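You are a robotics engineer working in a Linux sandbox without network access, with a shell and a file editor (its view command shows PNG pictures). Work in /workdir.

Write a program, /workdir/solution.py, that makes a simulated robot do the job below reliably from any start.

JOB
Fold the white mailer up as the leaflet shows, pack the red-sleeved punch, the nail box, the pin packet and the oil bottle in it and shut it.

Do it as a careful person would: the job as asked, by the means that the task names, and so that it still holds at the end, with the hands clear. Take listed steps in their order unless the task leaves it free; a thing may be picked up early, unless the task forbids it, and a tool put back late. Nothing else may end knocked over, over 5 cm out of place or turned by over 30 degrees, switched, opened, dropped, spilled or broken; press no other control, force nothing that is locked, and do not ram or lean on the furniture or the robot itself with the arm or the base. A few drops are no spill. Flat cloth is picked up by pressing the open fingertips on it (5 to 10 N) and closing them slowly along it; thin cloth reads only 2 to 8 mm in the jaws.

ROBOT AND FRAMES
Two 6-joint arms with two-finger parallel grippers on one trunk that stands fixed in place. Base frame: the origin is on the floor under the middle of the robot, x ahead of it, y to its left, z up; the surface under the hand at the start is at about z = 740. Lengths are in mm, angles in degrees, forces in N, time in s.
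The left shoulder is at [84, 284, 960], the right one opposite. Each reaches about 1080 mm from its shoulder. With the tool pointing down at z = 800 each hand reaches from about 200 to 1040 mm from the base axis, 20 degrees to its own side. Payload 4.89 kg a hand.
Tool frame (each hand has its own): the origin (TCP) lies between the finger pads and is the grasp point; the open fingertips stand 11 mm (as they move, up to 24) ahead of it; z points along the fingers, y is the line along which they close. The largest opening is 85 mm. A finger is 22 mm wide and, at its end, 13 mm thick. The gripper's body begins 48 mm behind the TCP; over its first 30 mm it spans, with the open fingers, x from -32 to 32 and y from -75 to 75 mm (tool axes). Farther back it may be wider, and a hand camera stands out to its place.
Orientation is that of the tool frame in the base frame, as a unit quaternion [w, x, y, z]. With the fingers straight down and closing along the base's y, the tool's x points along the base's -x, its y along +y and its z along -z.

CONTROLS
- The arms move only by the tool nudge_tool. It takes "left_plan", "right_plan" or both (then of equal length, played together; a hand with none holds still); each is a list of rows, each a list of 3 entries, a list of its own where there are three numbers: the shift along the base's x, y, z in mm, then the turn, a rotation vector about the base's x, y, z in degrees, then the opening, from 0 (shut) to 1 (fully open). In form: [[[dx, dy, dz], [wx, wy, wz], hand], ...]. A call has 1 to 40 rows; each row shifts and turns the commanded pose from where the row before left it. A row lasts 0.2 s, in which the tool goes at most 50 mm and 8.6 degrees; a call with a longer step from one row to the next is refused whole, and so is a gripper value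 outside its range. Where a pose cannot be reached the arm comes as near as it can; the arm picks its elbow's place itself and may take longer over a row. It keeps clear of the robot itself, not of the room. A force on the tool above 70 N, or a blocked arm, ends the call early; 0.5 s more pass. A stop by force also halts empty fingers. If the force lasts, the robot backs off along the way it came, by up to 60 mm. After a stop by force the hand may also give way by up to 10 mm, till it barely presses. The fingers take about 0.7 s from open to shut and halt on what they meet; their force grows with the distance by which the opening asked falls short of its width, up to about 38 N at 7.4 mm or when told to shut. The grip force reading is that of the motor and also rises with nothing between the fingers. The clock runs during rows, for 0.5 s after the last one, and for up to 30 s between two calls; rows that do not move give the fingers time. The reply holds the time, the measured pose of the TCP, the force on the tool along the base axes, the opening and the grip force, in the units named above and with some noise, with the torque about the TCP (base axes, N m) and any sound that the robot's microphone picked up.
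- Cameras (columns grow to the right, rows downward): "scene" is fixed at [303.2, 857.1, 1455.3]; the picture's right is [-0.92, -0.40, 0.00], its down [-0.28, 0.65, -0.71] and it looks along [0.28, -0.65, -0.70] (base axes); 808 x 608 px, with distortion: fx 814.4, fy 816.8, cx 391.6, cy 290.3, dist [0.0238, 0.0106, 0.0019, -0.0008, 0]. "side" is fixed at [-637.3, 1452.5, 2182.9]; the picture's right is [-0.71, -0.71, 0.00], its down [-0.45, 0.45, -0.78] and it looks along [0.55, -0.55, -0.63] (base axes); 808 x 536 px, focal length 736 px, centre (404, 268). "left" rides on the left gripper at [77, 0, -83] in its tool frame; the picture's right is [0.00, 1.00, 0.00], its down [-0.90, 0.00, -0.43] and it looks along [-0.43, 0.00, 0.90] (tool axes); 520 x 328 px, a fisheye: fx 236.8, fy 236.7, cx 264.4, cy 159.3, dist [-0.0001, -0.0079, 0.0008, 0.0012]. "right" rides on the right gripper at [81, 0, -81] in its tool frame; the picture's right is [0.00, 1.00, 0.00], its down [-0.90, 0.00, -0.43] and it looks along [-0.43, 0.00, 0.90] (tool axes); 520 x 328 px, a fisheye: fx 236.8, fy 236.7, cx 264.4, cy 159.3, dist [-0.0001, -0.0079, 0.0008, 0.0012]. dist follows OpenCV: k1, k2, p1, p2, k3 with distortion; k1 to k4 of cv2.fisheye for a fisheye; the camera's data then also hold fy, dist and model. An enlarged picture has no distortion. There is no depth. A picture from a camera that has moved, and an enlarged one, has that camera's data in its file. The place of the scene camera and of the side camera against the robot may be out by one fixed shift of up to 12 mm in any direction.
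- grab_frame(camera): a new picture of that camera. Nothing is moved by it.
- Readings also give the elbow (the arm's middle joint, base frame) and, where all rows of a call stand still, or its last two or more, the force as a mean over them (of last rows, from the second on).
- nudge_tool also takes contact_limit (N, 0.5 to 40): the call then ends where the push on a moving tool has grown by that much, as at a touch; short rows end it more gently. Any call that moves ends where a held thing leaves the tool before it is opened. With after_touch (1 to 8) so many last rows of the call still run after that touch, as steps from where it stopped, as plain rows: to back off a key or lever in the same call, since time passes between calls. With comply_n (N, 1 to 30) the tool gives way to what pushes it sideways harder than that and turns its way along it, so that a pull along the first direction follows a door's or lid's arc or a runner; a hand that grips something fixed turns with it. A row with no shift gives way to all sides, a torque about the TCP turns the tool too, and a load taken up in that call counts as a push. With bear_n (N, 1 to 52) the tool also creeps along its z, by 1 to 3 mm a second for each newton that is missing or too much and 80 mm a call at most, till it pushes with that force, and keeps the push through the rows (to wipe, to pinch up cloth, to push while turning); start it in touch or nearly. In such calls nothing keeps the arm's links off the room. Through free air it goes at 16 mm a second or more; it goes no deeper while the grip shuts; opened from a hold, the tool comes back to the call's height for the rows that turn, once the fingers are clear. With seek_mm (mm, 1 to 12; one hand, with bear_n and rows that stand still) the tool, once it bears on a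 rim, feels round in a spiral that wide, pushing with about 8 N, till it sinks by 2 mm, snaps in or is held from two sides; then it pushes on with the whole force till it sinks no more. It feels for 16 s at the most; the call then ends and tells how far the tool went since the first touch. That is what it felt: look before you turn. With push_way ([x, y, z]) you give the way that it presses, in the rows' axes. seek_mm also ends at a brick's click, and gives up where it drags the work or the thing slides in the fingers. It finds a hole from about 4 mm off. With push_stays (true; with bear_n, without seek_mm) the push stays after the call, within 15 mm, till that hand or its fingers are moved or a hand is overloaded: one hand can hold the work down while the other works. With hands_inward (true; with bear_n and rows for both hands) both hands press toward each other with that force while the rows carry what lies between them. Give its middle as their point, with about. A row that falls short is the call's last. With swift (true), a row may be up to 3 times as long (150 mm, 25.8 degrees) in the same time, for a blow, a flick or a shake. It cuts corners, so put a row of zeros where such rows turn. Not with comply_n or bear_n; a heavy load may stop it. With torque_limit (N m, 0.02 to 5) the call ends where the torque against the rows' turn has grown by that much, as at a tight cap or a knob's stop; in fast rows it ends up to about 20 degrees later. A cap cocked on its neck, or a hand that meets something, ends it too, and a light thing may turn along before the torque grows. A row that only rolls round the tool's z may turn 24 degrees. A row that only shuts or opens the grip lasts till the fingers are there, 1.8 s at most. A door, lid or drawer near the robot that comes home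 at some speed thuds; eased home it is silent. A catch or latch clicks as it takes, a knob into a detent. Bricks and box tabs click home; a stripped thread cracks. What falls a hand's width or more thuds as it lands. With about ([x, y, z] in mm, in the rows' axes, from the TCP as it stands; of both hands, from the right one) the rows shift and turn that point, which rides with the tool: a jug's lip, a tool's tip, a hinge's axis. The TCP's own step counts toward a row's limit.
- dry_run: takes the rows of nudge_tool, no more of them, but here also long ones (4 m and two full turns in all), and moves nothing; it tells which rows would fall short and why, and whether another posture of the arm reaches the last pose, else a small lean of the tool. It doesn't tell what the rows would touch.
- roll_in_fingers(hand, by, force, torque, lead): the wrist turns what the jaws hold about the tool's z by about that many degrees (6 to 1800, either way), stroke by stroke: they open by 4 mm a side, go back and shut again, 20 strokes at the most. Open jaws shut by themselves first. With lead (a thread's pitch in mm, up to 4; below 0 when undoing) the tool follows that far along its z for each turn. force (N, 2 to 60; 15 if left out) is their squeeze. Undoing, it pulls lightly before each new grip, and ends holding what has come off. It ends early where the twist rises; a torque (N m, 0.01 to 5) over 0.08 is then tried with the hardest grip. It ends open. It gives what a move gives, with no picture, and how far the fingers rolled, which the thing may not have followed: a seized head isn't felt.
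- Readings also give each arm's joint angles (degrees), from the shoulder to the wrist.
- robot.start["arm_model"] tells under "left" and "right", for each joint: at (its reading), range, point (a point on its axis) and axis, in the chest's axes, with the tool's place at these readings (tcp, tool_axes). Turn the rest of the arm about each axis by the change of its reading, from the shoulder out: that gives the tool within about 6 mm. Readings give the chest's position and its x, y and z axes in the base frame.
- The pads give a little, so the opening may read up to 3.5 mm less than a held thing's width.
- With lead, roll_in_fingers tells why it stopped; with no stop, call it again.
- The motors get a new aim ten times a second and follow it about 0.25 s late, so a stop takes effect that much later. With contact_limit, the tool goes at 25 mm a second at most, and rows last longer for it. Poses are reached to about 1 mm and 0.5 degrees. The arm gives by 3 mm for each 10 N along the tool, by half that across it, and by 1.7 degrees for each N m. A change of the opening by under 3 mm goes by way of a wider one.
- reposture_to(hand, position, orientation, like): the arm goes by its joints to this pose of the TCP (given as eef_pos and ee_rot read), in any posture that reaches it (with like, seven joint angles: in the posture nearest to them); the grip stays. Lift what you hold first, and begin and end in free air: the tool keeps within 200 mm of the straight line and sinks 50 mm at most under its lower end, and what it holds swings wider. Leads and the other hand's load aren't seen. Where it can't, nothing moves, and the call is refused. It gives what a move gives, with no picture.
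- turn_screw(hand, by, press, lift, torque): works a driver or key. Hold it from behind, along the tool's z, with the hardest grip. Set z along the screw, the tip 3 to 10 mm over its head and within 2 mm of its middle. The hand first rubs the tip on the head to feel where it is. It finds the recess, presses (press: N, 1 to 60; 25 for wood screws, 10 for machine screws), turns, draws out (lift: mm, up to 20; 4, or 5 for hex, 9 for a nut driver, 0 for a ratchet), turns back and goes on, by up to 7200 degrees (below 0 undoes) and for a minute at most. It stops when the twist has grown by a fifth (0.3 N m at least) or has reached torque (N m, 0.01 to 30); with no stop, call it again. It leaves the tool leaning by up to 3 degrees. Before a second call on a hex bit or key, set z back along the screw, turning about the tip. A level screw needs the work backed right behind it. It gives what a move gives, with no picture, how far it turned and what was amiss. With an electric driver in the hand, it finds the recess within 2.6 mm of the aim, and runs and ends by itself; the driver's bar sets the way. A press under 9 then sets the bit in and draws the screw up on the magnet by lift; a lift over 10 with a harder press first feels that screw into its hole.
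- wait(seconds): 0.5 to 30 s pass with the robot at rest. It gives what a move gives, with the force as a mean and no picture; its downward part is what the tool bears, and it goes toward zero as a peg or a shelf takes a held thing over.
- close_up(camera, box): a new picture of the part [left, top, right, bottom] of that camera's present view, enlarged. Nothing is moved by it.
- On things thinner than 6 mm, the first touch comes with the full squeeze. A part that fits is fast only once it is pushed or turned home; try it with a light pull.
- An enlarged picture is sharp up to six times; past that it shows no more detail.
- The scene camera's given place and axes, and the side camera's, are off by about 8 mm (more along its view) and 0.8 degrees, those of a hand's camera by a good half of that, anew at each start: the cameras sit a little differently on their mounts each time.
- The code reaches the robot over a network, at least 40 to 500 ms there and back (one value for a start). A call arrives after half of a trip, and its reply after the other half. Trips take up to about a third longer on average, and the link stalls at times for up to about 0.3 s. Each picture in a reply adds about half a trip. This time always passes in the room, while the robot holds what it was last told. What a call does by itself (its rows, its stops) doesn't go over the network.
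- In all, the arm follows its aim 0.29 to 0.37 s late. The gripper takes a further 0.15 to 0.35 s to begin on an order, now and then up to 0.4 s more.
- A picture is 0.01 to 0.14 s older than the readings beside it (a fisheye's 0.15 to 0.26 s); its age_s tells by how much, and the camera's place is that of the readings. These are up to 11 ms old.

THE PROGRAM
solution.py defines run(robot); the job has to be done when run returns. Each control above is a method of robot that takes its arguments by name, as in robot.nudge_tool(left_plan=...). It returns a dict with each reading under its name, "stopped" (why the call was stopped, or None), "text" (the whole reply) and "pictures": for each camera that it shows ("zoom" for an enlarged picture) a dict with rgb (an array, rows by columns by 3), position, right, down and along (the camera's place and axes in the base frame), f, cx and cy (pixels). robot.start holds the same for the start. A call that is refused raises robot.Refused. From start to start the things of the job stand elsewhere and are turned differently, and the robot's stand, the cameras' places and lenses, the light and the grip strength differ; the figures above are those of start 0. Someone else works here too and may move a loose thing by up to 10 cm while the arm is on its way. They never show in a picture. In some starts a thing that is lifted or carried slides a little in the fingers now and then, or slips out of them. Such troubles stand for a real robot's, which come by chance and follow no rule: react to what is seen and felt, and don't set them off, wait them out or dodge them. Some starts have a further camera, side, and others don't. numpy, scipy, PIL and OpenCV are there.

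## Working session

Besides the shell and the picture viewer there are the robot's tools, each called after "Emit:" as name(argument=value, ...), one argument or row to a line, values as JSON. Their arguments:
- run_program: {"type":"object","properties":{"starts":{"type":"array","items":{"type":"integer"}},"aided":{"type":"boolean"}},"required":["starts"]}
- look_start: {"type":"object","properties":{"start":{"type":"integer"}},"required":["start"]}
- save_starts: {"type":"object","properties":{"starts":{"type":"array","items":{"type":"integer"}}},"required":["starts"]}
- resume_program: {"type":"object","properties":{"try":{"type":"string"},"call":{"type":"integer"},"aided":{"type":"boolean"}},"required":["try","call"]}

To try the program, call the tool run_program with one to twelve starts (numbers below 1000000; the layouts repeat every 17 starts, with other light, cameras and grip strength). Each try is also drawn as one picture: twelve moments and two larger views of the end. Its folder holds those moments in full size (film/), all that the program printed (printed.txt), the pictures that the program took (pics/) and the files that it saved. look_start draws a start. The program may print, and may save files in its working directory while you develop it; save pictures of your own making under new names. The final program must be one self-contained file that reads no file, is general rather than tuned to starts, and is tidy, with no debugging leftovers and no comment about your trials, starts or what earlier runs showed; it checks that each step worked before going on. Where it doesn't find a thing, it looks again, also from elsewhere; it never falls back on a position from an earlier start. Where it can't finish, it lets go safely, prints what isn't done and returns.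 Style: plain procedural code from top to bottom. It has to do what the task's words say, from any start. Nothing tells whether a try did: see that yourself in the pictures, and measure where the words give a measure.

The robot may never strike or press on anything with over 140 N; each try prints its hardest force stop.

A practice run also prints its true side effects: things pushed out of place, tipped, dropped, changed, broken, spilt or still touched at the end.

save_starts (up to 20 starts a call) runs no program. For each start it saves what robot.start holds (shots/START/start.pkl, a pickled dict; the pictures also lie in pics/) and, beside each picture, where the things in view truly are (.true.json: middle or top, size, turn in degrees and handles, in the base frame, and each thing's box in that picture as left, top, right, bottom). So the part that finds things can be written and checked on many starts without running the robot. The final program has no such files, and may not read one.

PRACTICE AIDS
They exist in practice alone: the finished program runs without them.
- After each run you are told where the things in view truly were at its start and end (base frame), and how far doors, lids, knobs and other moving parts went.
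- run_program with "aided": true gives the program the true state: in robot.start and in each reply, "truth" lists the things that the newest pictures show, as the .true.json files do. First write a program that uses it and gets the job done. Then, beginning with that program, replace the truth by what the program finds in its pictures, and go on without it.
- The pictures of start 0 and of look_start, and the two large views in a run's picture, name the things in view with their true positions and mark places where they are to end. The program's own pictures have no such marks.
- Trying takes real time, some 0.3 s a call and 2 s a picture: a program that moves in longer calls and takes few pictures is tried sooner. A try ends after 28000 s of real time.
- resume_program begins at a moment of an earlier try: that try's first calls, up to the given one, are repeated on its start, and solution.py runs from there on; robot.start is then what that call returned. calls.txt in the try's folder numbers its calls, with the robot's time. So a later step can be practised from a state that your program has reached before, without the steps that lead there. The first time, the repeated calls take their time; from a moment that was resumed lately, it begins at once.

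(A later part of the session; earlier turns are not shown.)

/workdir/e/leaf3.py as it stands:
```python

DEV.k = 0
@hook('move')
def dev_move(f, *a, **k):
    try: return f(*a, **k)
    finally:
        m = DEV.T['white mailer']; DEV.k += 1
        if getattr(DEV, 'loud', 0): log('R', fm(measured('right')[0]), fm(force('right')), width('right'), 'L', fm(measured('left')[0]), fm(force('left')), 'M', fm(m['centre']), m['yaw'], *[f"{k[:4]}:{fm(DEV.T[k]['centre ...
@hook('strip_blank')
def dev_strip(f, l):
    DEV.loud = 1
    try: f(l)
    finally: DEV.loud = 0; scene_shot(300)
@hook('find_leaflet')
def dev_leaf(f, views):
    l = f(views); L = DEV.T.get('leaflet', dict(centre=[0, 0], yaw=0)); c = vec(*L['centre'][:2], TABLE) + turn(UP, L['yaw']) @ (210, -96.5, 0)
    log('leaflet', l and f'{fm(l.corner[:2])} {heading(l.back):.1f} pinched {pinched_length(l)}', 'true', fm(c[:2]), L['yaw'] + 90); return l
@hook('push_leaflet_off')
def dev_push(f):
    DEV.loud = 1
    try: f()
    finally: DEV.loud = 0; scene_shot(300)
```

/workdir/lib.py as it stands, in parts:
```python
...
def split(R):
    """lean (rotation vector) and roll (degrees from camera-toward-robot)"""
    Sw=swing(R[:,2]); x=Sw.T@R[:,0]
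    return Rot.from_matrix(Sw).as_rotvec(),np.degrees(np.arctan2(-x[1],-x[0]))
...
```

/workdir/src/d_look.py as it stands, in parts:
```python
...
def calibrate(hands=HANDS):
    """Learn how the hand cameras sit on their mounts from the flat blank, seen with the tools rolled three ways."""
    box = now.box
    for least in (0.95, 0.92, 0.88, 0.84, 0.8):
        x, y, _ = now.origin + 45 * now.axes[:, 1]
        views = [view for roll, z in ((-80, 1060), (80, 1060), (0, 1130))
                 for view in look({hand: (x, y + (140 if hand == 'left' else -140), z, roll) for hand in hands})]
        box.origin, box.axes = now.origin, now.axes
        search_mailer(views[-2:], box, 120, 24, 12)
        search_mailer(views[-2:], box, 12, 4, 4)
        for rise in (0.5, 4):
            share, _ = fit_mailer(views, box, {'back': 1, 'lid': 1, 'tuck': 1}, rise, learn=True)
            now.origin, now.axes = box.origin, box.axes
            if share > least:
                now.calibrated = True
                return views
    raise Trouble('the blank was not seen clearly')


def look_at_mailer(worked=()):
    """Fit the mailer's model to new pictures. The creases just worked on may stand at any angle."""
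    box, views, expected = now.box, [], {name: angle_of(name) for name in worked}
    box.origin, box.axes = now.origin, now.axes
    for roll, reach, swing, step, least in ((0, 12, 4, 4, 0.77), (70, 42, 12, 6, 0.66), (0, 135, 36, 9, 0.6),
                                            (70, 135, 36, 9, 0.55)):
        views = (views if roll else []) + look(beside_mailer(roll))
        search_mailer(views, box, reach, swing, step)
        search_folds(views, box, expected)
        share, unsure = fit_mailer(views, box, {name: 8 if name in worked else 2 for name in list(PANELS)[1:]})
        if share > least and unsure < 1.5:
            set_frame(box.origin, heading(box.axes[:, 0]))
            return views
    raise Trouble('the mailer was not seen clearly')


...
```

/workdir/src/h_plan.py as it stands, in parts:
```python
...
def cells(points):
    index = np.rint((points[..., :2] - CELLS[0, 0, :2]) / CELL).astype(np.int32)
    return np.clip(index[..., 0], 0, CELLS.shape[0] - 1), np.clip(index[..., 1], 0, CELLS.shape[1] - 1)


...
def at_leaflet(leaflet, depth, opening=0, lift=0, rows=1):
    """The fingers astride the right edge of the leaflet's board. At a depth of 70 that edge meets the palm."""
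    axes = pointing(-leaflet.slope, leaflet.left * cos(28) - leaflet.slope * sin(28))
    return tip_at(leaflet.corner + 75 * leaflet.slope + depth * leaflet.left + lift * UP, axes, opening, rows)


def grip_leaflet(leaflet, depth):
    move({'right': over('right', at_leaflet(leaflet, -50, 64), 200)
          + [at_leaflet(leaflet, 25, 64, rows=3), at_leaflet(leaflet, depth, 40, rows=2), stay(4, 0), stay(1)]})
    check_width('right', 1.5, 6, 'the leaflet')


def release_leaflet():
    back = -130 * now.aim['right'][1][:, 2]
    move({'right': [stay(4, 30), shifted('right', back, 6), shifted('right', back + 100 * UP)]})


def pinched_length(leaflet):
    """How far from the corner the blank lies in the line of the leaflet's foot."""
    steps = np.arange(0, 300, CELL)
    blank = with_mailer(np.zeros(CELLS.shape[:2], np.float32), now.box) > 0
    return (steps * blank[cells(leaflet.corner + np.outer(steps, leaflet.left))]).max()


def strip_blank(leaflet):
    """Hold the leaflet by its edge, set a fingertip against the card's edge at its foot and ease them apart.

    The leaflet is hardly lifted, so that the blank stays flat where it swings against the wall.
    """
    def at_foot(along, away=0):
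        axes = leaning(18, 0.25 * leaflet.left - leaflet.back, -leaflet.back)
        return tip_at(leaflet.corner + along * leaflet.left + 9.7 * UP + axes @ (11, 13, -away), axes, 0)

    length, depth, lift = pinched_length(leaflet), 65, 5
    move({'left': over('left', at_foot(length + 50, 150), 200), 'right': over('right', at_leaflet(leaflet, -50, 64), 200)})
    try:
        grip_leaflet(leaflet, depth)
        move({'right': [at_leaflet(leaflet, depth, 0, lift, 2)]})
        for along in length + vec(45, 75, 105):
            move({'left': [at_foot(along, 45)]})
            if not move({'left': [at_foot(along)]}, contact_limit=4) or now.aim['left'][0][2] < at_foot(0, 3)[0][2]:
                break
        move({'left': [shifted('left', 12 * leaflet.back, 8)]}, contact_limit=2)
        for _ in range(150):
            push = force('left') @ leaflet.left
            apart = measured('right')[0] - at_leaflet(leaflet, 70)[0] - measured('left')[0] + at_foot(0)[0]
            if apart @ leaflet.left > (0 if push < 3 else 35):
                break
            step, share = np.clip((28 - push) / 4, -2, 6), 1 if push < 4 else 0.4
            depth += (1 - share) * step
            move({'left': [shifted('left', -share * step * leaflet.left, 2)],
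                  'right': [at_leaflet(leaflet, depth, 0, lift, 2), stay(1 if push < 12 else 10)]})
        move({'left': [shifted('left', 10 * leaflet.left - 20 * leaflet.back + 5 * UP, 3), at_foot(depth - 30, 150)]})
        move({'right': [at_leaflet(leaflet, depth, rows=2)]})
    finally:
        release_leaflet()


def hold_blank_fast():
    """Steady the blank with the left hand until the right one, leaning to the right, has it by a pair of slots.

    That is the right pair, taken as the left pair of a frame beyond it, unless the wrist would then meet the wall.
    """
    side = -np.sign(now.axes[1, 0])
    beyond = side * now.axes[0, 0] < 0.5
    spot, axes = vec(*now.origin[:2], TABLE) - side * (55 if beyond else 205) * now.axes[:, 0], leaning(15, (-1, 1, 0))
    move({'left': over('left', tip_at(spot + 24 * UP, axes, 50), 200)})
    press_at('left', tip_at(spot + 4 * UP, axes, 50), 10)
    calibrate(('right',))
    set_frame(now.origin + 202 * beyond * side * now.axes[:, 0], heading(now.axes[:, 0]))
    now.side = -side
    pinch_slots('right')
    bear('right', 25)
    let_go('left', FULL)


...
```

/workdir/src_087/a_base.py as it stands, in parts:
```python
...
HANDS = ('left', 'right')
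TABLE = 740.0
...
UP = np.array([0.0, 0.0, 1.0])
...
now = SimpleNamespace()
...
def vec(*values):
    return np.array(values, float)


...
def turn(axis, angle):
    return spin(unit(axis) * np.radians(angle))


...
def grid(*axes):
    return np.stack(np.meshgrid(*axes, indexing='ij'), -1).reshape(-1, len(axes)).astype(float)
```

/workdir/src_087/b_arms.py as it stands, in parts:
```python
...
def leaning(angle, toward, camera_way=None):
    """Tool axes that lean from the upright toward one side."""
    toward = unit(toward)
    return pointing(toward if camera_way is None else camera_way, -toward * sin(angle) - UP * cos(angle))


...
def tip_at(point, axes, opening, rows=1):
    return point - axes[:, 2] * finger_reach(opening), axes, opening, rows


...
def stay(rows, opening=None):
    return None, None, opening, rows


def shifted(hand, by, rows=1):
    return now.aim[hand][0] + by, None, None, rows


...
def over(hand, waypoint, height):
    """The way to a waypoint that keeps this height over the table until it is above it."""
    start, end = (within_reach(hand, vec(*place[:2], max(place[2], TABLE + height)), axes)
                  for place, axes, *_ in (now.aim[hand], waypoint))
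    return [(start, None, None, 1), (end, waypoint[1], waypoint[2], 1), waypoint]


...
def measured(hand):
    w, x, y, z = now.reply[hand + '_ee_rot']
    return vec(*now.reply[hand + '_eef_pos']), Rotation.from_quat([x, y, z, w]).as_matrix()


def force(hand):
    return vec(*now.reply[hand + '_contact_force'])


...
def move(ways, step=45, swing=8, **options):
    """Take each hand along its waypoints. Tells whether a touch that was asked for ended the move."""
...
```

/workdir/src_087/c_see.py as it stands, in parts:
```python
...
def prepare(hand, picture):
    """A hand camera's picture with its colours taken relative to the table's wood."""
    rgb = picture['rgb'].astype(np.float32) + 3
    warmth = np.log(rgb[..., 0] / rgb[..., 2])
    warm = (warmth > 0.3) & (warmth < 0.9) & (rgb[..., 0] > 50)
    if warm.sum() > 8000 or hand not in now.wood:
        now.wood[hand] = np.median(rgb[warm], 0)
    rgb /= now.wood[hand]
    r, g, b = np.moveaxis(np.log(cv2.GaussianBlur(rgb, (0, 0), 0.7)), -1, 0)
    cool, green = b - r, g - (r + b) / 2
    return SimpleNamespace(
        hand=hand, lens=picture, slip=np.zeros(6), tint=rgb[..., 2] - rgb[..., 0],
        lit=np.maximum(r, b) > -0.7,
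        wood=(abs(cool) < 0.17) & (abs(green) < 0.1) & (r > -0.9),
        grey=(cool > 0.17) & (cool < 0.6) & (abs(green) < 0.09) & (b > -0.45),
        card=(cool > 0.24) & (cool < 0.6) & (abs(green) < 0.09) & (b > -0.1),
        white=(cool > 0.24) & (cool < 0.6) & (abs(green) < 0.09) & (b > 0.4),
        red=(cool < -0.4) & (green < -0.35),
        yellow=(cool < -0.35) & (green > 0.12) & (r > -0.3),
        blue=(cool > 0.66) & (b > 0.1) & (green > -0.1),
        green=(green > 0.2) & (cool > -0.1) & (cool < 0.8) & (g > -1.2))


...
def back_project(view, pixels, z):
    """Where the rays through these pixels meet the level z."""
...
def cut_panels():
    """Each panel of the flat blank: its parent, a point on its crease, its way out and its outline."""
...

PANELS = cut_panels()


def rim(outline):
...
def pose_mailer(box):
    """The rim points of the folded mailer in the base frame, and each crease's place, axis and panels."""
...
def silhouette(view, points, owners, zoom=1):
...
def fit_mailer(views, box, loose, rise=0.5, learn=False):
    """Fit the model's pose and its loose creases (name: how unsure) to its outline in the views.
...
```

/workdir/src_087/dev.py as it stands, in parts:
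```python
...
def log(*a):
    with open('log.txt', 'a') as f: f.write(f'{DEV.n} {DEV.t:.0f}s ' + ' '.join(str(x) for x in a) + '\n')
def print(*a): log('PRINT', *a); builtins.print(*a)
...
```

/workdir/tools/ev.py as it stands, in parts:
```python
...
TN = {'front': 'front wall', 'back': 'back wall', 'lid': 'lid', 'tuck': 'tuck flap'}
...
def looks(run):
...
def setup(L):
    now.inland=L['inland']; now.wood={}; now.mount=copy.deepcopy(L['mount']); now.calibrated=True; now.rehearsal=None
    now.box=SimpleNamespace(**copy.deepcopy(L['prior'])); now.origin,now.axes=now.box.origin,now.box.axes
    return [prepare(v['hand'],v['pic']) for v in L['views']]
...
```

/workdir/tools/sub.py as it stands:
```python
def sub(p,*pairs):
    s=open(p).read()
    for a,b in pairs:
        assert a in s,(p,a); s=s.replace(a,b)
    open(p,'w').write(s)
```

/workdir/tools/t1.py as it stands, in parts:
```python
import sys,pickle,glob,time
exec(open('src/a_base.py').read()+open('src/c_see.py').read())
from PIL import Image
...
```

View /workdir/v/s.png

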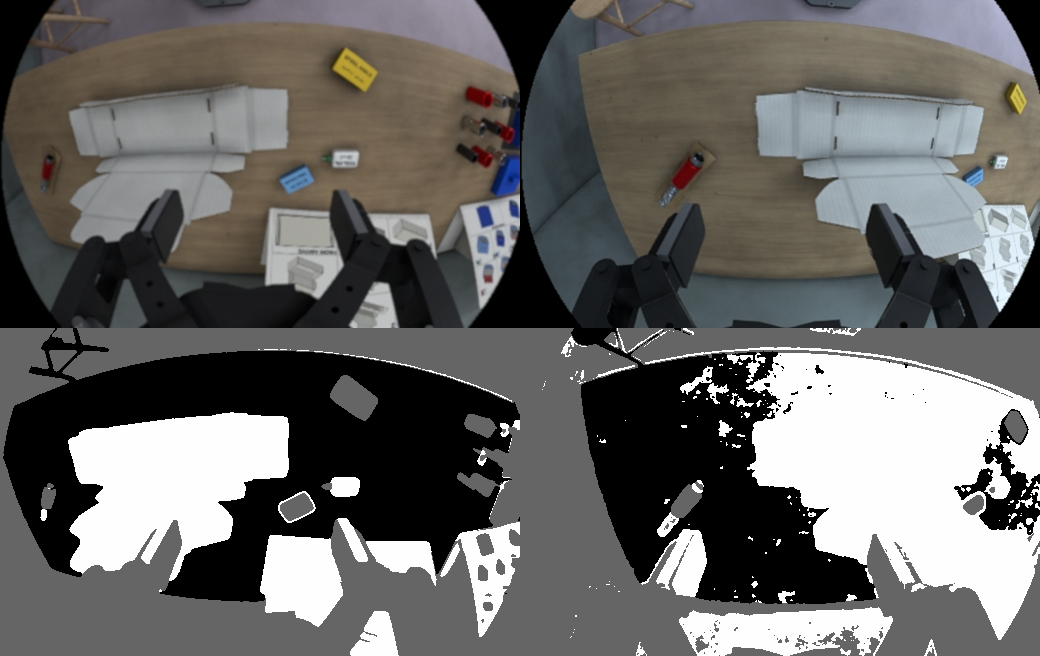

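```bash
cd /workdir; cat > /tmp/d2.py <<'E'
exec(open('tools/ev.py').read().split("if __name__")[0])
seen=set(); rows=[]
for f in sorted(glob.glob('runs/0[6-9]*/data.pkl'),reverse=True):
    run=f.split('/')[1]; st=run.split('start')[-1]
    if st in seen: continue
    Ls=[L for L in looks(run) if L['inland'] is not None and 'white mailer' in L['views'][-1]['T']]
    if len(Ls)<3: continue
    seen.add(st); acc={h:([],[],[],[],[]) for h in HANDS}
    for L in Ls[1:6]:
        V=setup(L)
        for v,raw in zip(V[:2],L['views']):
            T=raw['T']; m=T['white mailer']
            b=SimpleNamespace(origin=vec(*m['centre'][:2],TABLE),axes=turn(UP,m['yaw']),folds={n:T[t]['now'] for n,t in TN.items() if t in T})
            P,_,O,_=pose_mailer(b); S=silhouette(v,P,O)
            H,Wd=S.shape; behind=back_project(v,grid(range(H),range(Wd))[:,::-1],TABLE)
            tab=(now.inland[cells(behind)].reshape(H,Wd)>20)&(np.linalg.norm(behind-b.origin,axis=1).reshape(H,Wd)<300); tab[185:]=False
            rgb=cv2.GaussianBlur(v.lens['rgb'].astype(np.float32)+3,(0,0),.7); w=np.log(rgb[...,0]/rgb[...,2])
            wood=tab&(cv2.dilate(S,np.ones((13,13),np.uint8))==0); card=cv2.erode(S,np.ones((9,9),np.uint8))>0; card[185:]=False
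            ref=now.wood[v.hand]
            a=acc[v.hand]; a[0].append(w[wood]); a[1].append(w[card]); a[2].append(np.log(ref[0]/ref[2])); a[3].append(np.log(rgb[...,2]/ref[2])[wood]); a[4].append(np.log(rgb[...,2]/ref[2])[card])
    for h in HANDS:
        a=acc[h]; w=np.percentile(np.concatenate(a[0]),(5,50,90)); c=np.percentile(np.concatenate(a[1]),(5,50,98))
        rows.append((w[1],f"{run:12s} {h[0]} wood {w.round(2)} card {c.round(2)} ref {np.mean(a[2]):.2f} b wood {np.percentile(np.concatenate(a[3]),(50,95)).round(2)} card {np.percentile(np.concatenate(a[4]),(2,50)).round(2)}"))
rows.sort(); print(len(rows))
for r in rows[:8]+rows[10:-4:6]+rows[-4:]: print(r[1])
E
python3 /tmp/d2.py
```

```text
72
088_start41  r wood [0.17 0.21 0.24] card [-0.13 -0.12 -0.08] ref 0.38 b wood [0.46 0.64] card [0.72 1.13]
085_start20  r wood [0.17 0.22 0.26] card [-0.12 -0.11 -0.07] ref 0.36 b wood [0.41 0.63] card [0.62 1.13]
069_start4   l wood [0.27 0.3  0.32] card [-0.07 -0.06 -0.03] ref 0.33 b wood [0.07 0.21] card [0.31 0.76]
073_start34  r wood [0.25 0.31 0.35] card [-0.04 -0.03  0.03] ref 0.34 b wood [0.16 0.39] card [0.32 0.88]
072_start19  r wood [0.29 0.32 0.36] card [-0.03 -0.02  0.05] ref 0.35 b wood [0.15 0.3 ] card [0.24 0.82]
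085_start20  l wood [-0.49  0.32  0.35] card [-0.04 -0.03  0.  ] ref 0.33 b wood [-0.   0.6] card [0.23 0.69]
088_start32  l wood [0.29 0.33 0.35] card [-0.05 -0.04  0.01] ref 0.33 b wood [-0.    0.12] card [0.21 0.71]
069_start4   r wood [0.29 0.33 0.36] card [-0.02 -0.01  0.06] ref 0.36 b wood [0.12 0.36] card [0.25 0.83]
072_start18  r wood [0.29 0.33 0.37] card [-0.02 -0.01  0.05] ref 0.36 b wood [0.12 0.31] card [0.26 0.84]
069_start9   r wood [0.29 0.35 0.38] card [-0.02 -0.01  0.03] ref 0.37 b wood [0.04 0.42] card [0.36 0.85]
073_start40  r wood [0.32 0.37 0.4 ] card [-0.02 -0.    0.05] ref 0.38 b wood [0.01 0.33] card [0.34 0.85]
088_start35  r wood [0.36 0.4  0.44] card [0.04 0.05 0.11] ref 0.43 b wood [0.14 0.35] card [0.32 0.84]
088_start32  r wood [0.36 0.41 0.45] card [0.05 0.06 0.11] ref 0.44 b wood [0.09 0.32] card [0.26 0.82]
072_start31  r wood [0.38 0.43 0.47] card [0.06 0.07 0.14] ref 0.45 b wood [0.11 0.3 ] card [0.21 0.81]
069_start6   l wood [0.41 0.44 0.48] card [0.06 0.07 0.11] ref 0.45 b wood [-0.01  0.1 ] card [0.21 0.66]
068_start3   l wood [-0.38  0.45  0.48] card [0.07 0.08 0.12] ref 0.45 b wood [-0.05  0.61] card [0.23 0.67]
085_start22  r wood [0.43 0.47 0.5 ] card [0.09 0.1  0.18] ref 0.48 b wood [0.03 0.32] card [0.27 0.81]
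072_start29  l wood [0.47 0.5  0.53] card [0.12 0.13 0.19] ref 0.50 b wood [-0.03  0.13] card [0.21 0.66]
072_start31  l wood [0.5  0.53 0.56] card [0.14 0.15 0.2 ] ref 0.52 b wood [-0.02  0.13] card [0.2  0.68]
072_start21  r wood [0.5  0.55 0.59] card [0.18 0.19 0.25] ref 0.58 b wood [0.13 0.32] card [0.32 0.84]
073_start50  l wood [0.52 0.56 0.58] card [0.17 0.18 0.25] ref 0.56 b wood [-0.01  0.11] card [0.2  0.69]
088_start35  l wood [0.56 0.6  0.63] card [0.21 0.22 0.27] ref 0.58 b wood [-0.04  0.13] card [0.2  0.66]
```

```bash
cd /workdir; (time python3 tools/evall.py 073 085_start2[02] 088_start41 088_start3 | tail -12) 2>&1 | cut -c1-170; python3 - <<'E'
exec(open('tools/sub.py').read())
sub('src/c_see.py',("""    warmth = np.log(rgb[..., 0] / rgb[..., 2])
    warm = (warmth > 0.3) & (warmth < 0.9) & (rgb[..., 0] > 50)
""","""    warmth, bright = np.log(rgb[..., 0] / rgb[..., 2]), rgb[..., 0] > 50
    usual = np.log(now.wood[hand][0] / now.wood[hand][2]) if hand in now.wood else np.percentile(warmth[bright], 80)
    warm = bright & (abs(warmth - usual) < 0.15)
"""))
E
python3 tools/evall.py 073 085_start2[02] 088_start41 088_start3 | tail -12 | cut -c1-170; python3 /tmp/d2.py | cut -c1-75 | awk 'NR<7 || NR>20'
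```

```text
073_start37 245 err -0.3,0.3 0.4 li=28/29 lw=88/83 rw=87/82 [0.73 0.8] [0.81 0.6] 
073_start46 76 err -0.5,-0.2 0.1 fr=87/84 ba=83/83 [0.75 0.7] [0.85 0.5] 
073_start46 272 err -2.5,8.6 0.4 fr=91/85 ba=101/91 li=78/91 tu=101/88 [0.77 0.9] 
088_start41 159 err -0.1,-0.6 0.5 fr=8/86 ba=83/82 lfe=1/-6 [0.76 0.7] [0.71 0.5] 
088_start35 141 err -0.6,-0.3 -0.0 fr=87/84 ba=83/83 lfe=2/-5 [0.73 0.7] [0.85 0.5] 
237 pos [1.  1.5 8.9] fold [ 0.   5.9 10.9]

real	2m41.880s
user	4m54.745s
sys	0m7.191s
073_start37 245 err -0.3,0.3 0.4 li=28/29 lw=88/83 rw=87/82 [0.73 0.8] [0.81 0.6] 
073_start46 76 err -0.5,-0.2 0.1 fr=87/84 ba=83/83 [0.75 0.7] [0.85 0.5] 
073_start46 272 err -3.3,10.7 0.4 ba=103/91 li=74/91 tu=102/88 [0.77 0.8] [0.92 0.6] 
088_start35 141 err -0.7,-0.3 -0.0 fr=87/84 ba=83/83 lfe=1/-5 [0.74 0.7] [0.85 0.5] 
237 pos [ 1.   1.5 11.2] fold [ 0.   5.5 10.9]
72
088_start41  r wood [0.17 0.21 0.24] card [-0.13 -0.12 -0.08] ref 0.23 b wo
085_start20  r wood [0.17 0.22 0.26] card [-0.12 -0.11 -0.07] ref 0.25 b wo
069_start4   l wood [0.27 0.3  0.32] card [-0.07 -0.06 -0.03] ref 0.30 b wo
073_start34  r wood [0.25 0.31 0.35] card [-0.04 -0.03  0.03] ref 0.33 b wo
072_start19  r wood [0.29 0.32 0.36] card [-0.03 -0.02  0.05] ref 0.34 b wo
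072_start21  r wood [0.5  0.55 0.59] card [0.18 0.19 0.25] ref 0.58 b wood 
073_start50  l wood [0.52 0.56 0.58] card [0.17 0.18 0.25] ref 0.56 b wood 
088_start35  l wood [0.56 0.6  0.63] card [0.21 0.22 0.27] ref 0.59 b wood 
```

```bash
cd /workdir; python3 - <<'E'
s=open('src/h_plan.py').read()
a=s.index('def strip_blank'); b=s.index('def hold_blank_fast')
s=s[:a]+'''def strip_blank(leaflet):
    """Hold the leaflet by its edge, set a fingertip against the card's edge at its foot and ease them apart.

    The leaflet is hardly lifted, so that the blank stays flat; if the finger rides over the card, it is lifted more.
    """
    def at_foot(along, away=0):
        axes = leaning(18, 0.25 * leaflet.left - leaflet.back, -leaflet.back)
        return tip_at(leaflet.corner + along * leaflet.left + 9.5 * UP + axes @ (11, 13, -away), axes, 0)

    length, depth = pinched_length(leaflet), 65
    move({'left': over('left', at_foot(length + 50, 150), 200), 'right': over('right', at_leaflet(leaflet, -50, 64), 200)})
    try:
        grip_leaflet(leaflet, depth)
        for lift in (10, 18, 26):
            move({'right': [at_leaflet(leaflet, depth, 0, lift, 2)]})
            for along in length + depth + vec(-20, 10, 40):
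                move({'left': [at_foot(along, 45)]})
                if not move({'left': [at_foot(along)]}, contact_limit=4) or now.aim['left'][0][2] < at_foot(0, 3)[0][2]:
                    break
            move({'left': [shifted('left', 12 * leaflet.back, 8)]}, contact_limit=2)
            for _ in range(150):
                push = force('left') @ leaflet.left
                apart = measured('right')[0] - at_leaflet(leaflet, 70)[0] - measured('left')[0] + at_foot(0)[0]
                riding = force('left')[2] > 6 + max(push, 0) / 2
                if riding or apart @ leaflet.left > (0 if push < 3 else 35):
                    break
                step, share = np.clip((28 - push) / 4, -2, 6), 1 if push < 4 else 0.4
                depth += (1 - share) * step
                move({'left': [shifted('left', -share * step * leaflet.left, 2)],
                      'right': [at_leaflet(leaflet, depth, 0, lift, 2), stay(1 if push < 12 else 10)]})
            clear = 10 * leaflet.left - 20 * leaflet.back + 5 * UP
            move({'left': [shifted('left', clear, 3), at_foot(depth - 30, 150)]})
            if not riding:
                break
        move({'right': [at_leaflet(leaflet, depth, rows=3)]})
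    finally:
        release_leaflet()


'''+s[b:]
open('src/h_plan.py','w').write(s)
E
./mk2 src/dev.py e/leaf3.py e/leaf4.py; cat >> tools/sub.py <<'E'
E
ls shots | head -30 | tr '\n' ' '
```

```text
1881 solution.py
0 1 10 11 12 13 14 15 16 18 19 2 21 24 25 26 28 29 3 30 31 33 34 36 37 38 39 4 40 42 
```

Emit:
run_program(
  starts=[10,27,44,61],
  aided=true,
)

```text
start 10: the program ran to its end; ended at 201 s after 84 calls; force stops 0; side effects: none; picture: runs/089_start10/film.png
truly, at the start (base frame, mm): white mailer middle [650.0, -16.0, 743.0], turned -44.0 degrees; red-sleeved punch middle [500.0, -309.0, 762.0], turned 8.0 degrees; white mailer inside top [653.0, -13.0, 745.0], turned -44.0 degrees; nail box middle [463.0, 291.0, 751.0], turned 98.0 degrees; pin packet middle [528.0, 397.0, 749.0], turned -179.0 degrees; oil bottle middle [644.0, 333.0, 749.0], turned -32.0 degrees; white mailer right front ear middle [682.0, -171.0, 745.0], turned to -0.0 degrees (shut 90.0, open 0.0); white mailer right wall top middle [774.0, -137.0, 744.0], turned to -0.5 degrees (shut 90.0, open 0.0); white mailer right inner wall middle [798.0, -160.0, 743.0], turned to -0.1 degrees (shut 90.0, open 0.0); white mailer right outer wall middle [750.0, -113.0, 744.0], turned to -1.5 degrees (shut 90.0, open 0.0); white mailer front wall middle [588.0, -80.0, 743.0], turned to 0.1 degrees (shut 90.0, open 0.0); punch rest middle [500.0, -308.0, 745.0], turned 8.0 degrees; white mailer right back ear middle [805.0, -44.0, 745.0], turned to -0.3 degrees (shut 90.0, open 0.0); leaflet middle [844.0, 379.0, 873.0], turned -91.0 degrees; white mailer left lid wing middle [689.0, 195.0, 742.0], turned to -0.0 degrees (shut 90.0, open 0.0); white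 mailer back wall middle [713.0, 48.0, 743.0], turned to 0.2 degrees (shut 90.0, open 0.0)
truly, at the end (base frame, mm): white mailer middle [627.0, -147.0, 742.0], turned -32.0 degrees; red-sleeved punch middle [500.0, -309.0, 762.0], turned 8.0 degrees; white mailer inside top [630.0, -144.0, 743.0], turned -32.0 degrees; nail box middle [463.0, 291.0, 751.0], turned 98.0 degrees; pin packet middle [528.0, 397.0, 749.0], turned -179.0 degrees; oil bottle middle [644.0, 333.0, 749.0], turned -32.0 degrees; white mailer back wall middle [675.0, -71.0, 742.0], turned to -0.2 degrees (shut 90.0, open 0.0); white mailer right outer wall middle [746.0, -221.0, 742.0], turned to 0.0 degrees (shut 90.0, open 0.0); white mailer right back ear middle [785.0, -142.0, 742.0], turned to 0.4 degrees (shut 90.0, open 0.0); white mailer front wall middle [580.0, -223.0, 742.0], turned to 0.4 degrees (shut 90.0, open 0.0); white mailer right wall top middle [774.0, -239.0, 742.0], turned to 0.4 degrees (shut 90.0, open 0.0); white mailer right front ear middle [692.0, -291.0, 742.0], turned to 0.4 degrees (shut 90.0, open 0.0); white mailer lid middle [721.0, 3.0, 742.0], turned to 0.1 degrees (shut 90.0, open 0.0); white mailer right inner wall middle [803.0, -256.0, 742.0], turned to 0.3 degrees (shut 90.0, open 0.0); white mailer right lid wing middle [823.0, -59.0, 742.0], turned to 0.3 degrees (shut 90.0, open 0.0); white mailer left outer wall middle [509.0, -74.0, 742.0], turned to 0.2 degrees (shut 90.0, open 0.0)
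truly, parts that move: white mailer right front ear turns from 90 (shut) to 0 (open) degrees: -0 at the start, -0 to -0 on the way, -0 at the end; white mailer right wall top turns from 90 (shut) to 0 (open) degrees: -0.5 at the start, -0.5 to -0.5 on the way, -0.5 at the end; white mailer right inner wall turns from 90 (shut) to 0 (open) degrees: -0.1 at the start, -0.1 to -0.1 on the way, -0.1 at the end; white mailer right outer wall turns from 90 (shut) to 0 (open) degrees: -1.5 at the start, -1.5 to -1.5 on the way, -1.5 at the end; white mailer front wall turns from 90 (shut) to 0 (open) degrees: 0.1 at the start, 0.1 to 0.1 on the way, 0.1 at the end; white mailer right back ear turns from 90 (shut) to 0 (open) degrees: -0.3 at the start, -0.3 to -0.3 on the way, -0.3 at the end; white mailer left lid wing turns from 90 (shut) to 0 (open) degrees: -0 at the start, -0 to -0 on the way, -0 at the end; white mailer back wall turns from 90 (shut) to 0 (open) degrees: 0.2 at the start, 0.2 to 0.2 on the way, 0.2 at the end
Stopped because enough. Not done: folding the mailer, packing the punch, packing the nail box, packing the pin packet, packing the oil bottle, shutting the lid.

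start 27: the program ran to its end; ended at 197 s after 86 calls; force stops 0; side effects: none; picture: runs/089_start27/film.png
truly, at the start (base frame, mm): white mailer middle [650.0, -16.0, 743.0], turned -44.0 degrees; red-sleeved punch middle [500.0, -309.0, 762.0], turned 8.0 degrees; white mailer inside top [653.0, -13.0, 745.0], turned -44.0 degrees; nail box middle [463.0, 291.0, 751.0], turned 98.0 degrees; pin packet middle [528.0, 397.0, 749.0], turned -179.0 degrees; oil bottle middle [644.0, 333.0, 749.0], turned -32.0 degrees; leaflet middle [844.0, 379.0, 873.0], turned -91.0 degrees; white mailer front wall middle [588.0, -80.0, 743.0], turned to 0.1 degrees (shut 90.0, open 0.0); white mailer right front ear middle [682.0, -171.0, 745.0], turned to -0.0 degrees (shut 90.0, open 0.0); white mailer left lid wing middle [689.0, 195.0, 742.0], turned to -0.0 degrees (shut 90.0, open 0.0); white mailer left front ear middle [495.0, 12.0, 742.0], turned to 0.9 degrees (shut 90.0, open 0.0); punch rest middle [500.0, -308.0, 745.0], turned 8.0 degrees; white mailer right outer wall middle [749.0, -113.0, 744.0], turned to -1.5 degrees (shut 90.0, open 0.0); white mailer left back ear middle [618.0, 139.0, 742.0], turned to 0.7 degrees (shut 90.0, open 0.0); white mailer left outer wall middle [550.0, 81.0, 742.0], turned to 0.8 degrees (shut 90.0, open 0.0); white mailer right wall top middle [774.0, -137.0, 744.0], turned to -0.5 degrees (shut 90.0, open 0.0)
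truly, at the end (base frame, mm): white mailer middle [592.0, -107.0, 742.0], turned -34.0 degrees; red-sleeved punch middle [500.0, -309.0, 762.0], turned 8.0 degrees; white mailer inside top [594.0, -103.0, 743.0], turned -34.0 degrees; nail box middle [463.0, 291.0, 751.0], turned 98.0 degrees; pin packet middle [528.0, 397.0, 749.0], turned -179.0 degrees; oil bottle middle [644.0, 333.0, 749.0], turned -32.0 degrees; white mailer right outer wall middle [708.0, -184.0, 742.0], turned to -0.2 degrees (shut 90.0, open 0.0); white mailer right wall top middle [736.0, -202.0, 742.0], turned to 0.6 degrees (shut 90.0, open 0.0); white mailer right back ear middle [750.0, -106.0, 742.0], turned to 0.3 degrees (shut 90.0, open 0.0); white mailer right front ear middle [653.0, -253.0, 742.0], turned to 0.0 degrees (shut 90.0, open 0.0); white mailer right inner wall middle [764.0, -221.0, 742.0], turned to 0.8 degrees (shut 90.0, open 0.0); white mailer back wall middle [642.0, -32.0, 742.0], turned to -0.2 degrees (shut 90.0, open 0.0); white mailer front wall middle [543.0, -181.0, 742.0], turned to 0.2 degrees (shut 90.0, open 0.0); white mailer right lid wing middle [790.0, -24.0, 742.0], turned to 0.3 degrees (shut 90.0, open 0.0); white mailer lid middle [690.0, 41.0, 742.0], turned to 0.2 degrees (shut 90.0, open 0.0); anodised grip sleeve middle [435.0, 734.0, 770.0], turned -90.0 degrees
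truly, parts that move: white mailer front wall turns from 90 (shut) to 0 (open) degrees: 0.1 at the start, 0.1 to 0.1 on the way, 0.1 at the end; white mailer right front ear turns from 90 (shut) to 0 (open) degrees: -0 at the start, -0 to -0 on the way, -0 at the end; white mailer left lid wing turns from 90 (shut) to 0 (open) degrees: -0 at the start, -0 to -0 on the way, -0 at the end; white mailer left front ear turns from 90 (shut) to 0 (open) degrees: 0.9 at the start, 0.9 to 0.9 on the way, 0.9 at the end; white mailer right outer wall turns from 90 (shut) to 0 (open) degrees: -1.5 at the start, -1.5 to -1.5 on the way, -1.5 at the end; white mailer left back ear turns from 90 (shut) to 0 (open) degrees: 0.7 at the start, 0.7 to 0.7 on the way, 0.7 at the end; white mailer left outer wall turns from 90 (shut) to 0 (open) degrees: 0.8 at the start, 0.8 to 0.8 on the way, 0.8 at the end; white mailer right wall top turns from 90 (shut) to 0 (open) degrees: -0.5 at the start, -0.5 to -0.5 on the way, -0.5 at the end
Stopped because enough. Not done: folding the mailer, packing the punch, packing the nail box, packing the pin packet, packing the oil bottle, shutting the lid.

start 44: the program ran to its end; ended at 293 s after 125 calls; force stops 0; side effects: none; picture: runs/089_start44/film.png
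truly, at the start (base frame, mm): white mailer middle [650.0, -16.0, 743.0], turned -44.0 degrees; red-sleeved punch middle [500.0, -309.0, 762.0], turned 8.0 degrees; white mailer inside top [653.0, -13.0, 745.0], turned -44.0 degrees; nail box middle [463.0, 291.0, 751.0], turned 98.0 degrees; pin packet middle [528.0, 397.0, 749.0], turned -179.0 degrees; oil bottle middle [644.0, 333.0, 749.0], turned -32.0 degrees; white mailer right front ear middle [683.0, -171.0, 745.0], turned to -0.0 degrees (shut 90.0, open 0.0); leaflet middle [844.0, 379.0, 873.0], turned -91.0 degrees; white mailer front wall middle [588.0, -80.0, 743.0], turned to 0.1 degrees (shut 90.0, open 0.0); white mailer right outer wall middle [750.0, -113.0, 744.0], turned to -1.5 degrees (shut 90.0, open 0.0); white mailer right wall top middle [774.0, -137.0, 744.0], turned to -0.5 degrees (shut 90.0, open 0.0); punch rest middle [500.0, -308.0, 745.0], turned 8.0 degrees; white mailer right inner wall middle [798.0, -160.0, 743.0], turned to -0.1 degrees (shut 90.0, open 0.0); white mailer left lid wing middle [689.0, 195.0, 742.0], turned to -0.0 degrees (shut 90.0, open 0.0); white mailer right back ear middle [806.0, -44.0, 745.0], turned to -0.3 degrees (shut 90.0, open 0.0); white mailer left front ear middle [495.0, 12.0, 742.0], turned to 0.9 degrees (shut 90.0, open 0.0)
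truly, at the end (base frame, mm): white mailer middle [595.0, -91.0, 741.0], turned -26.0 degrees; red-sleeved punch middle [500.0, -309.0, 762.0], turned 8.0 degrees; white mailer inside top [597.0, -88.0, 743.0], turned -26.0 degrees; nail box middle [463.0, 291.0, 751.0], turned 98.0 degrees; pin packet middle [528.0, 397.0, 749.0], turned -179.0 degrees; oil bottle middle [644.0, 333.0, 749.0], turned -32.0 degrees; white mailer right inner wall middle [778.0, -179.0, 769.0], turned to 1.0 degrees (shut 90.0, open 0.0); white mailer right wall top middle [749.0, -165.0, 759.0], turned to 0.8 degrees (shut 90.0, open 0.0); white mailer right outer wall middle [720.0, -151.0, 750.0], turned to 15.4 degrees (shut 90.0, open 0.0); white mailer right front ear middle [675.0, -228.0, 742.0], turned to 1.1 degrees (shut 90.0, open 0.0); white mailer right back ear middle [752.0, -69.0, 745.0], turned to 6.9 degrees (shut 90.0, open 0.0); white mailer front wall middle [557.0, -172.0, 742.0], turned to 0.5 degrees (shut 90.0, open 0.0); white mailer back wall middle [634.0, -11.0, 741.0], turned to -0.0 degrees (shut 90.0, open 0.0); white mailer right lid wing middle [780.0, 18.0, 746.0], turned to 10.8 degrees (shut 90.0, open 0.0); anodised grip sleeve middle [435.0, 734.0, 770.0], turned -90.0 degrees; white mailer lid middle [672.0, 69.0, 742.0], turned to 0.2 degrees (shut 90.0, open 0.0)
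truly, parts that move: white mailer right front ear turns from 90 (shut) to 0 (open) degrees: -0 at the start, -0 to -0 on the way, -0 at the end; white mailer front wall turns from 90 (shut) to 0 (open) degrees: 0.1 at the start, 0.1 to 0.1 on the way, 0.1 at the end; white mailer right outer wall turns from 90 (shut) to 0 (open) degrees: -1.5 at the start, -1.5 to -1.5 on the way, -1.5 at the end; white mailer right wall top turns from 90 (shut) to 0 (open) degrees: -0.5 at the start, -0.5 to -0.5 on the way, -0.5 at the end; white mailer right inner wall turns from 90 (shut) to 0 (open) degrees: -0.1 at the start, -0.1 to -0.1 on the way, -0.1 at the end; white mailer left lid wing turns from 90 (shut) to 0 (open) degrees: -0 at the start, -0 to -0 on the way, -0 at the end; white mailer right back ear turns from 90 (shut) to 0 (open) degrees: -0.3 at the start, -0.3 to -0.3 on the way, -0.3 at the end; white mailer left front ear turns from 90 (shut) to 0 (open) degrees: 0.9 at the start, 0.9 to 0.9 on the way, 0.9 at the end
Stopped because enough. Not done: folding the mailer, packing the punch, packing the nail box, packing the pin packet, packing the oil bottle, shutting the lid.

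start 61: the program ran to its end; ended at 216 s after 92 calls; force stops 0; side effects: none; picture: runs/089_start61/film.png
truly, at the start (base frame, mm): white mailer middle [650.0, -16.0, 743.0], turned -44.0 degrees; red-sleeved punch middle [500.0, -309.0, 762.0], turned 8.0 degrees; white mailer inside top [653.0, -13.0, 745.0], turned -44.0 degrees; nail box middle [463.0, 291.0, 751.0], turned 98.0 degrees; pin packet middle [528.0, 397.0, 749.0], turned -179.0 degrees; oil bottle middle [644.0, 333.0, 749.0], turned -32.0 degrees; white mailer front wall middle [588.0, -80.0, 743.0], turned to 0.1 degrees (shut 90.0, open 0.0); leaflet middle [844.0, 379.0, 873.0], turned -91.0 degrees; white mailer left lid wing middle [689.0, 195.0, 743.0], turned to -0.0 degrees (shut 90.0, open 0.0); white mailer right front ear middle [682.0, -171.0, 745.0], turned to -0.0 degrees (shut 90.0, open 0.0); white mailer left back ear middle [618.0, 139.0, 742.0], turned to 0.8 degrees (shut 90.0, open 0.0); white mailer right outer wall middle [750.0, -113.0, 744.0], turned to -1.5 degrees (shut 90.0, open 0.0); white mailer left front ear middle [495.0, 12.0, 742.0], turned to 0.9 degrees (shut 90.0, open 0.0); white mailer right wall top middle [774.0, -137.0, 744.0], turned to -0.5 degrees (shut 90.0, open 0.0); white mailer back wall middle [713.0, 48.0, 743.0], turned to 0.3 degrees (shut 90.0, open 0.0); white mailer left inner wall middle [502.0, 128.0, 742.0], turned to 0.1 degrees (shut 90.0, open 0.0)
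truly, at the end (base frame, mm): white mailer middle [613.0, -123.0, 742.0], turned -30.0 degrees; red-sleeved punch middle [500.0, -309.0, 762.0], turned 8.0 degrees; white mailer inside top [615.0, -120.0, 743.0], turned -30.0 degrees; nail box middle [463.0, 291.0, 751.0], turned 98.0 degrees; pin packet middle [528.0, 397.0, 749.0], turned -179.0 degrees; oil bottle middle [644.0, 333.0, 749.0], turned -32.0 degrees; white mailer right outer wall middle [733.0, -193.0, 742.0], turned to -0.1 degrees (shut 90.0, open 0.0); white mailer right back ear middle [771.0, -112.0, 742.0], turned to 0.6 degrees (shut 90.0, open 0.0); white mailer right wall top middle [763.0, -210.0, 742.0], turned to 0.7 degrees (shut 90.0, open 0.0); white mailer back wall middle [658.0, -46.0, 742.0], turned to -0.1 degrees (shut 90.0, open 0.0); white mailer right front ear middle [682.0, -265.0, 742.0], turned to 1.0 degrees (shut 90.0, open 0.0); white mailer front wall middle [568.0, -200.0, 742.0], turned to 0.6 degrees (shut 90.0, open 0.0); white mailer right inner wall middle [791.0, -226.0, 742.0], turned to 0.4 degrees (shut 90.0, open 0.0); white mailer right lid wing middle [806.0, -28.0, 742.0], turned to 1.0 degrees (shut 90.0, open 0.0); white mailer lid middle [702.0, 30.0, 742.0], turned to 0.3 degrees (shut 90.0, open 0.0); white mailer left outer wall middle [493.0, -54.0, 742.0], turned to 0.1 degrees (shut 90.0, open 0.0)
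truly, parts that move: white mailer front wall turns from 90 (shut) to 0 (open) degrees: 0.1 at the start, 0.1 to 0.1 on the way, 0.1 at the end; white mailer left lid wing turns from 90 (shut) to 0 (open) degrees: -0 at the start, -0 to -0 on the way, -0 at the end; white mailer right front ear turns from 90 (shut) to 0 (open) degrees: -0 at the start, -0 to -0 on the way, -0 at the end; white mailer left back ear turns from 90 (shut) to 0 (open) degrees: 0.8 at the start, 0.8 to 0.8 on the way, 0.8 at the end; white mailer right outer wall turns from 90 (shut) to 0 (open) degrees: -1.5 at the start, -1.5 to -1.5 on the way, -1.5 at the end; white mailer left front ear turns from 90 (shut) to 0 (open) degrees: 0.9 at the start, 0.9 to 0.9 on the way, 0.9 at the end; white mailer right wall top turns from 90 (shut) to 0 (open) degrees: -0.5 at the start, -0.5 to -0.5 on the way, -0.5 at the end; white mailer back wall turns from 90 (shut) to 0 (open) degrees: 0.3 at the start, 0.3 to 0.3 on the way, 0.3 at the end
Stopped because enough. Not done: folding the mailer, packing the punch, packing the nail box, packing the pin packet, packing the oil bottle, shutting the lid.
```

```bash
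cd /workdir; for s in 10 27 44 61; do echo == $s; grep -v ' R ' runs/089_start$s/log.txt | grep -v -e things -e PRINT | cut -c1-130; done;  grep ' R ' runs/089_start44/log.txt | cut -c1-130 | awk 'NR%4==0'; grep ' R ' runs/089_start27/log.txt | cut -c1-130 | awk 'NR%4==0'
```

```text
== 10
0 0s find at 648,-18 -44.3 err 0.5,-2.8,7.5 -0.3  [0.99 2.5]
0 0s leaflet 741,179 -2.3 pinched 35 true 744,171 -1.0
6 22s    * strip_blank:1517 row 4 (left hand): the force on the tool changed by as much as was as
42 105s find at 704,-71 -32.3 err -2.1,-3.6,7.7 -0.3  [1.00 2.8]
42 105s leaflet 744,218 2.3 pinched 0 true 743,222 2.0
51 126s calibrate at 708,-68 -32.1 err -0.2,0.6,0.5 -0.1  [1.00 0.4]
67 169s find at 626,-146 -31.9 err -0.8,0.2,1.1 0.1  [1.00 0.7]
67 169s leaflet 741,221 1.5 pinched 0 true 743,222 2.0
76 190s calibrate at 627,-148 -31.8 err 0.6,-0.4,0.5 0.2  [1.00 0.4]
== 27
0 0s find at 646,-13 -44.5 err -5.3,-0.7,2.9 -0.5  [0.99 2.6]
2 8s leaflet 744,185 -0.8 pinched 35 true 744,171 -1.0
8 25s    * strip_blank:1517 row 4 (left hand): the force on the tool changed by as much as was as
44 107s find at 695,-75 -33.8 err -5.8,-0.4,5.4 0.2  [1.00 2.8]
44 107s leaflet 741,224 2.3 pinched 0 true 746,226 2.0
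53 127s calibrate at 700,-78 -33.7 err -0.4,0.2,0.2 0.3  [1.00 0.4]
69 168s find at 591,-107 -33.6 err -0.9,-0.5,-0.2 0.4  [1.00 0.7]
69 168s leaflet 741,221 1.5 pinched 0 true 746,226 2.0
78 187s calibrate at 592,-106 -33.6 err -0.6,0.4,0.2 0.4  [1.00 0.4]
== 44
0 0s find at 647,-14 -44.2 err -3.8,-0.5,4.9 -0.2  [0.99 2.5]
0 0s leaflet 738,173 -1.5 pinched 45 true 744,171 -1.0
6 23s    * strip_blank:1517 row 5 (left hand): the force on the tool changed by as much as was as
47 125s find at 699,-61 -26.3 err -6.2,-1.7,7.1 -0.3 rbe=0/7 rw=0/11 [0.87 2.8]
47 125s leaflet 732,236 -1.5 pinched 0 true 738,227 0.0
74 182s calibrate at 705,-62 -26.3 err -0.2,-0.1,0.5 -0.3 rbe=0/7 rw=0/11 ro=0/16 [0.89 0.5] [0.91 0.5] [0.90 0.5] [0.92 0.5] [0.9
90 225s find at 594,-92 -25.6 err -0.5,-0.9,-0.9 0.4 rbe=0/7 rw=0/11 ro=0/15 [0.89 0.7]
90 225s leaflet 726,221 -0.8 pinched 0 true 738,227 0.0
117 282s calibrate at 595,-92 -25.6 err 0.3,-0.5,0.5 0.4 rbe=0/7 rw=0/11 ro=0/15 [0.91 0.5] [0.91 0.5] [0.91 0.5] [0.92 0.5] [0.90
== 61
0 0s find at 646,-14 -44.3 err -4.0,-1.5,4.5 -0.3  [1.00 2.5]
0 0s leaflet 738,170 -1.5 pinched 50 true 744,171 -1.0
6 21s    * strip_blank:1517 row 4 (left hand): the force on the tool changed by as much as was as
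50 126s find at 706,-67 -30.0 err -4.9,-1.2,5.5 0.0  [1.00 2.8]
50 126s leaflet 735,215 1.5 pinched 0 true 742,216 2.0
59 146s calibrate at 711,-67 -30.0 err 0.0,0.7,0.3 0.0  [1.00 0.4]
75 186s find at 612,-122 -30.0 err -1.6,0.4,0.6 0.0  [1.00 0.7]
75 186s leaflet 735,212 1.5 pinched 0 true 742,216 2.0
84 206s calibrate at 613,-123 -30.0 err -0.0,-0.1,0.3 0.0  [1.00 0.4]
4 18s R 781,217,826 -0,1,-4 3.3 L 711,281,810 0,-1,-0 M 673,-6,759 -39.0 lid:784,132,765 leaf:835,404,883
8 26s R 779,216,828 1,2,-4 3.3 L 727,266,769 -1,0,-1 M 699,-16,762 -33.0 lid:794,134,766 leaf:834,404,882
12 32s R 779,216,828 -2,-2,-1 3.3 L 725,242,768 1,2,1 M 717,-21,765 -28.0 lid:800,136,769 leaf:835,403,882
16 40s R 780,219,830 -3,-12,0 3.3 L 726,236,769 0,14,-1 M 724,-25,772 -27.0 lid:802,134,776 leaf:834,406,884
20 51s R 780,228,830 -4,-21,9 3.3 L 726,230,769 2,14,-3 M 729,-30,778 -25.0 left:546,56,742 lid:804,131,782 leaf:833,410,885
24 64s R 780,237,828 -4,-20,5 3.3 L 727,225,770 1,13,-2 M 728,-37,779 -26.0 left:546,51,742 lid:804,123,784 leaf:836,414,885
28 76s R 780,246,830 1,-14,2 3.3 L 726,219,769 -1,13,0 M 739,-41,788 -23.0 left:556,38,742 lid:808,122,792 leaf:836,420,887
32 89s R 782,249,830 -6,-20,7 3.3 L 726,217,769 2,21,-2 M 752,-42,796 -21.0 left:569,28,742 lid:813,124,801 leaf:836,424,888
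36 102s R 782,253,833 -0,-20,-1 2.9 L 726,213,767 -5,21,3 M 781,-40,806 -15.0 left:594,8,743 lid:823,133,812 leaf:834,429,891
40 114s R 780,264,828 -1,-1,0 2.9 L 677,285,910 1,-0,-0 M 810,-41,814 -6.0 lid:825,136,818 leaf:835,439,889
6 21s R 784,229,825 0,-1,4 3.1 L 713,284,810 -0,-0,-0 M 683,-6,758 -37.0 lid:791,136,762 leaf:836,407,881
10 28s R 784,229,824 2,1,-3 3.1 L 730,266,767 -1,-0,-1 M 676,-8,758 -39.0 left:518,122,741 lid:788,129,763 leaf:837,408,880
14 33s R 784,227,828 -3,-3,-4 3.1 L 730,244,768 3,3,0 M 675,-14,760 -40.0 left:518,117,742 lid:789,122,766 leaf:835,408,882
18 39s R 784,234,827 -6,-9,-6 3.1 L 730,236,769 4,11,1 M 715,-26,766 -30.0 left:539,78,742 lid:804,127,771 leaf:834,412,882
22 50s R 785,239,828 -3,-19,8 3.1 L 730,233,770 4,14,-2 M 719,-30,768 -29.0 left:541,70,741 lid:805,125,773 leaf:838,415,881
26 63s R 786,248,828 -8,-13,-5 3.1 L 730,226,768 2,18,2 M 719,-35,769 -29.0 left:541,65,742 lid:805,120,775 leaf:838,422,882
30 76s R 786,253,829 -6,-22,9 3.1 L 730,223,767 5,19,-3 M 723,-37,775 -28.0 left:544,59,742 lid:806,119,780 leaf:837,427,883
34 88s R 787,256,830 -7,-23,3 3.6 L 730,222,767 1,24,2 M 724,-38,777 -29.0 left:547,59,742 lid:808,118,783 leaf:836,431,883
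38 98s R 785,264,820 0,-1,4 3.5 L 684,280,911 -0,-0,-0 M 700,-78,742 -34.0 left:529,37,743 lid:798,70,742 leaf:832,437,880
```

```bash
cd /workdir; python3 - <<'E'
exec(open('tools/sub.py').read())
sub('src/h_plan.py',("for lift in (10, 18, 26):","for lift in (6, 13, 20):"))
sub('src/d_look.py',("""        for rise in (0.5, 4):
            share, _ = fit_mailer(views, box, {'back': 1, 'lid': 1, 'tuck': 1}, rise, learn=True)
""","""        for rise, loose in ((0.5, dict.fromkeys(('back', 'lid', 'tuck'), 1)), (4, dict.fromkeys(CREASES, 4))):
            share, _ = fit_mailer(views, box, loose, rise, learn=True)
"""),("for name in list(PANELS)[1:]","for name in CREASES"))
sub('src/c_see.py',("PANELS = cut_panels()\n","PANELS = cut_panels()\nCREASES = list(PANELS)[1:]\n"))
E
python3 tools/evall.py 07[23] 085 088 -k tuck | cut -c1-170;  python3 tools/ev.py 073_start46 -v 272
```

```text
072_start30 278 err -0.5,8.7 0.1 ba=100/91 li=78/91 tu=100/88 [0.76 0.8] [0.78 0.6] 
073_start46 272 err -3.3,10.7 0.4 ba=103/91 li=74/91 tu=102/88 [0.77 0.8] [0.92 0.6] 
21 pos [ 1.   1.5 11.2] fold [0.  9.6 9.9]
073_start46 272 err -3.3,10.7 0.4 ba=103/91 li=74/91 tu=102/88 [0.77 0.8] [0.92 0.6]  3.2s
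```

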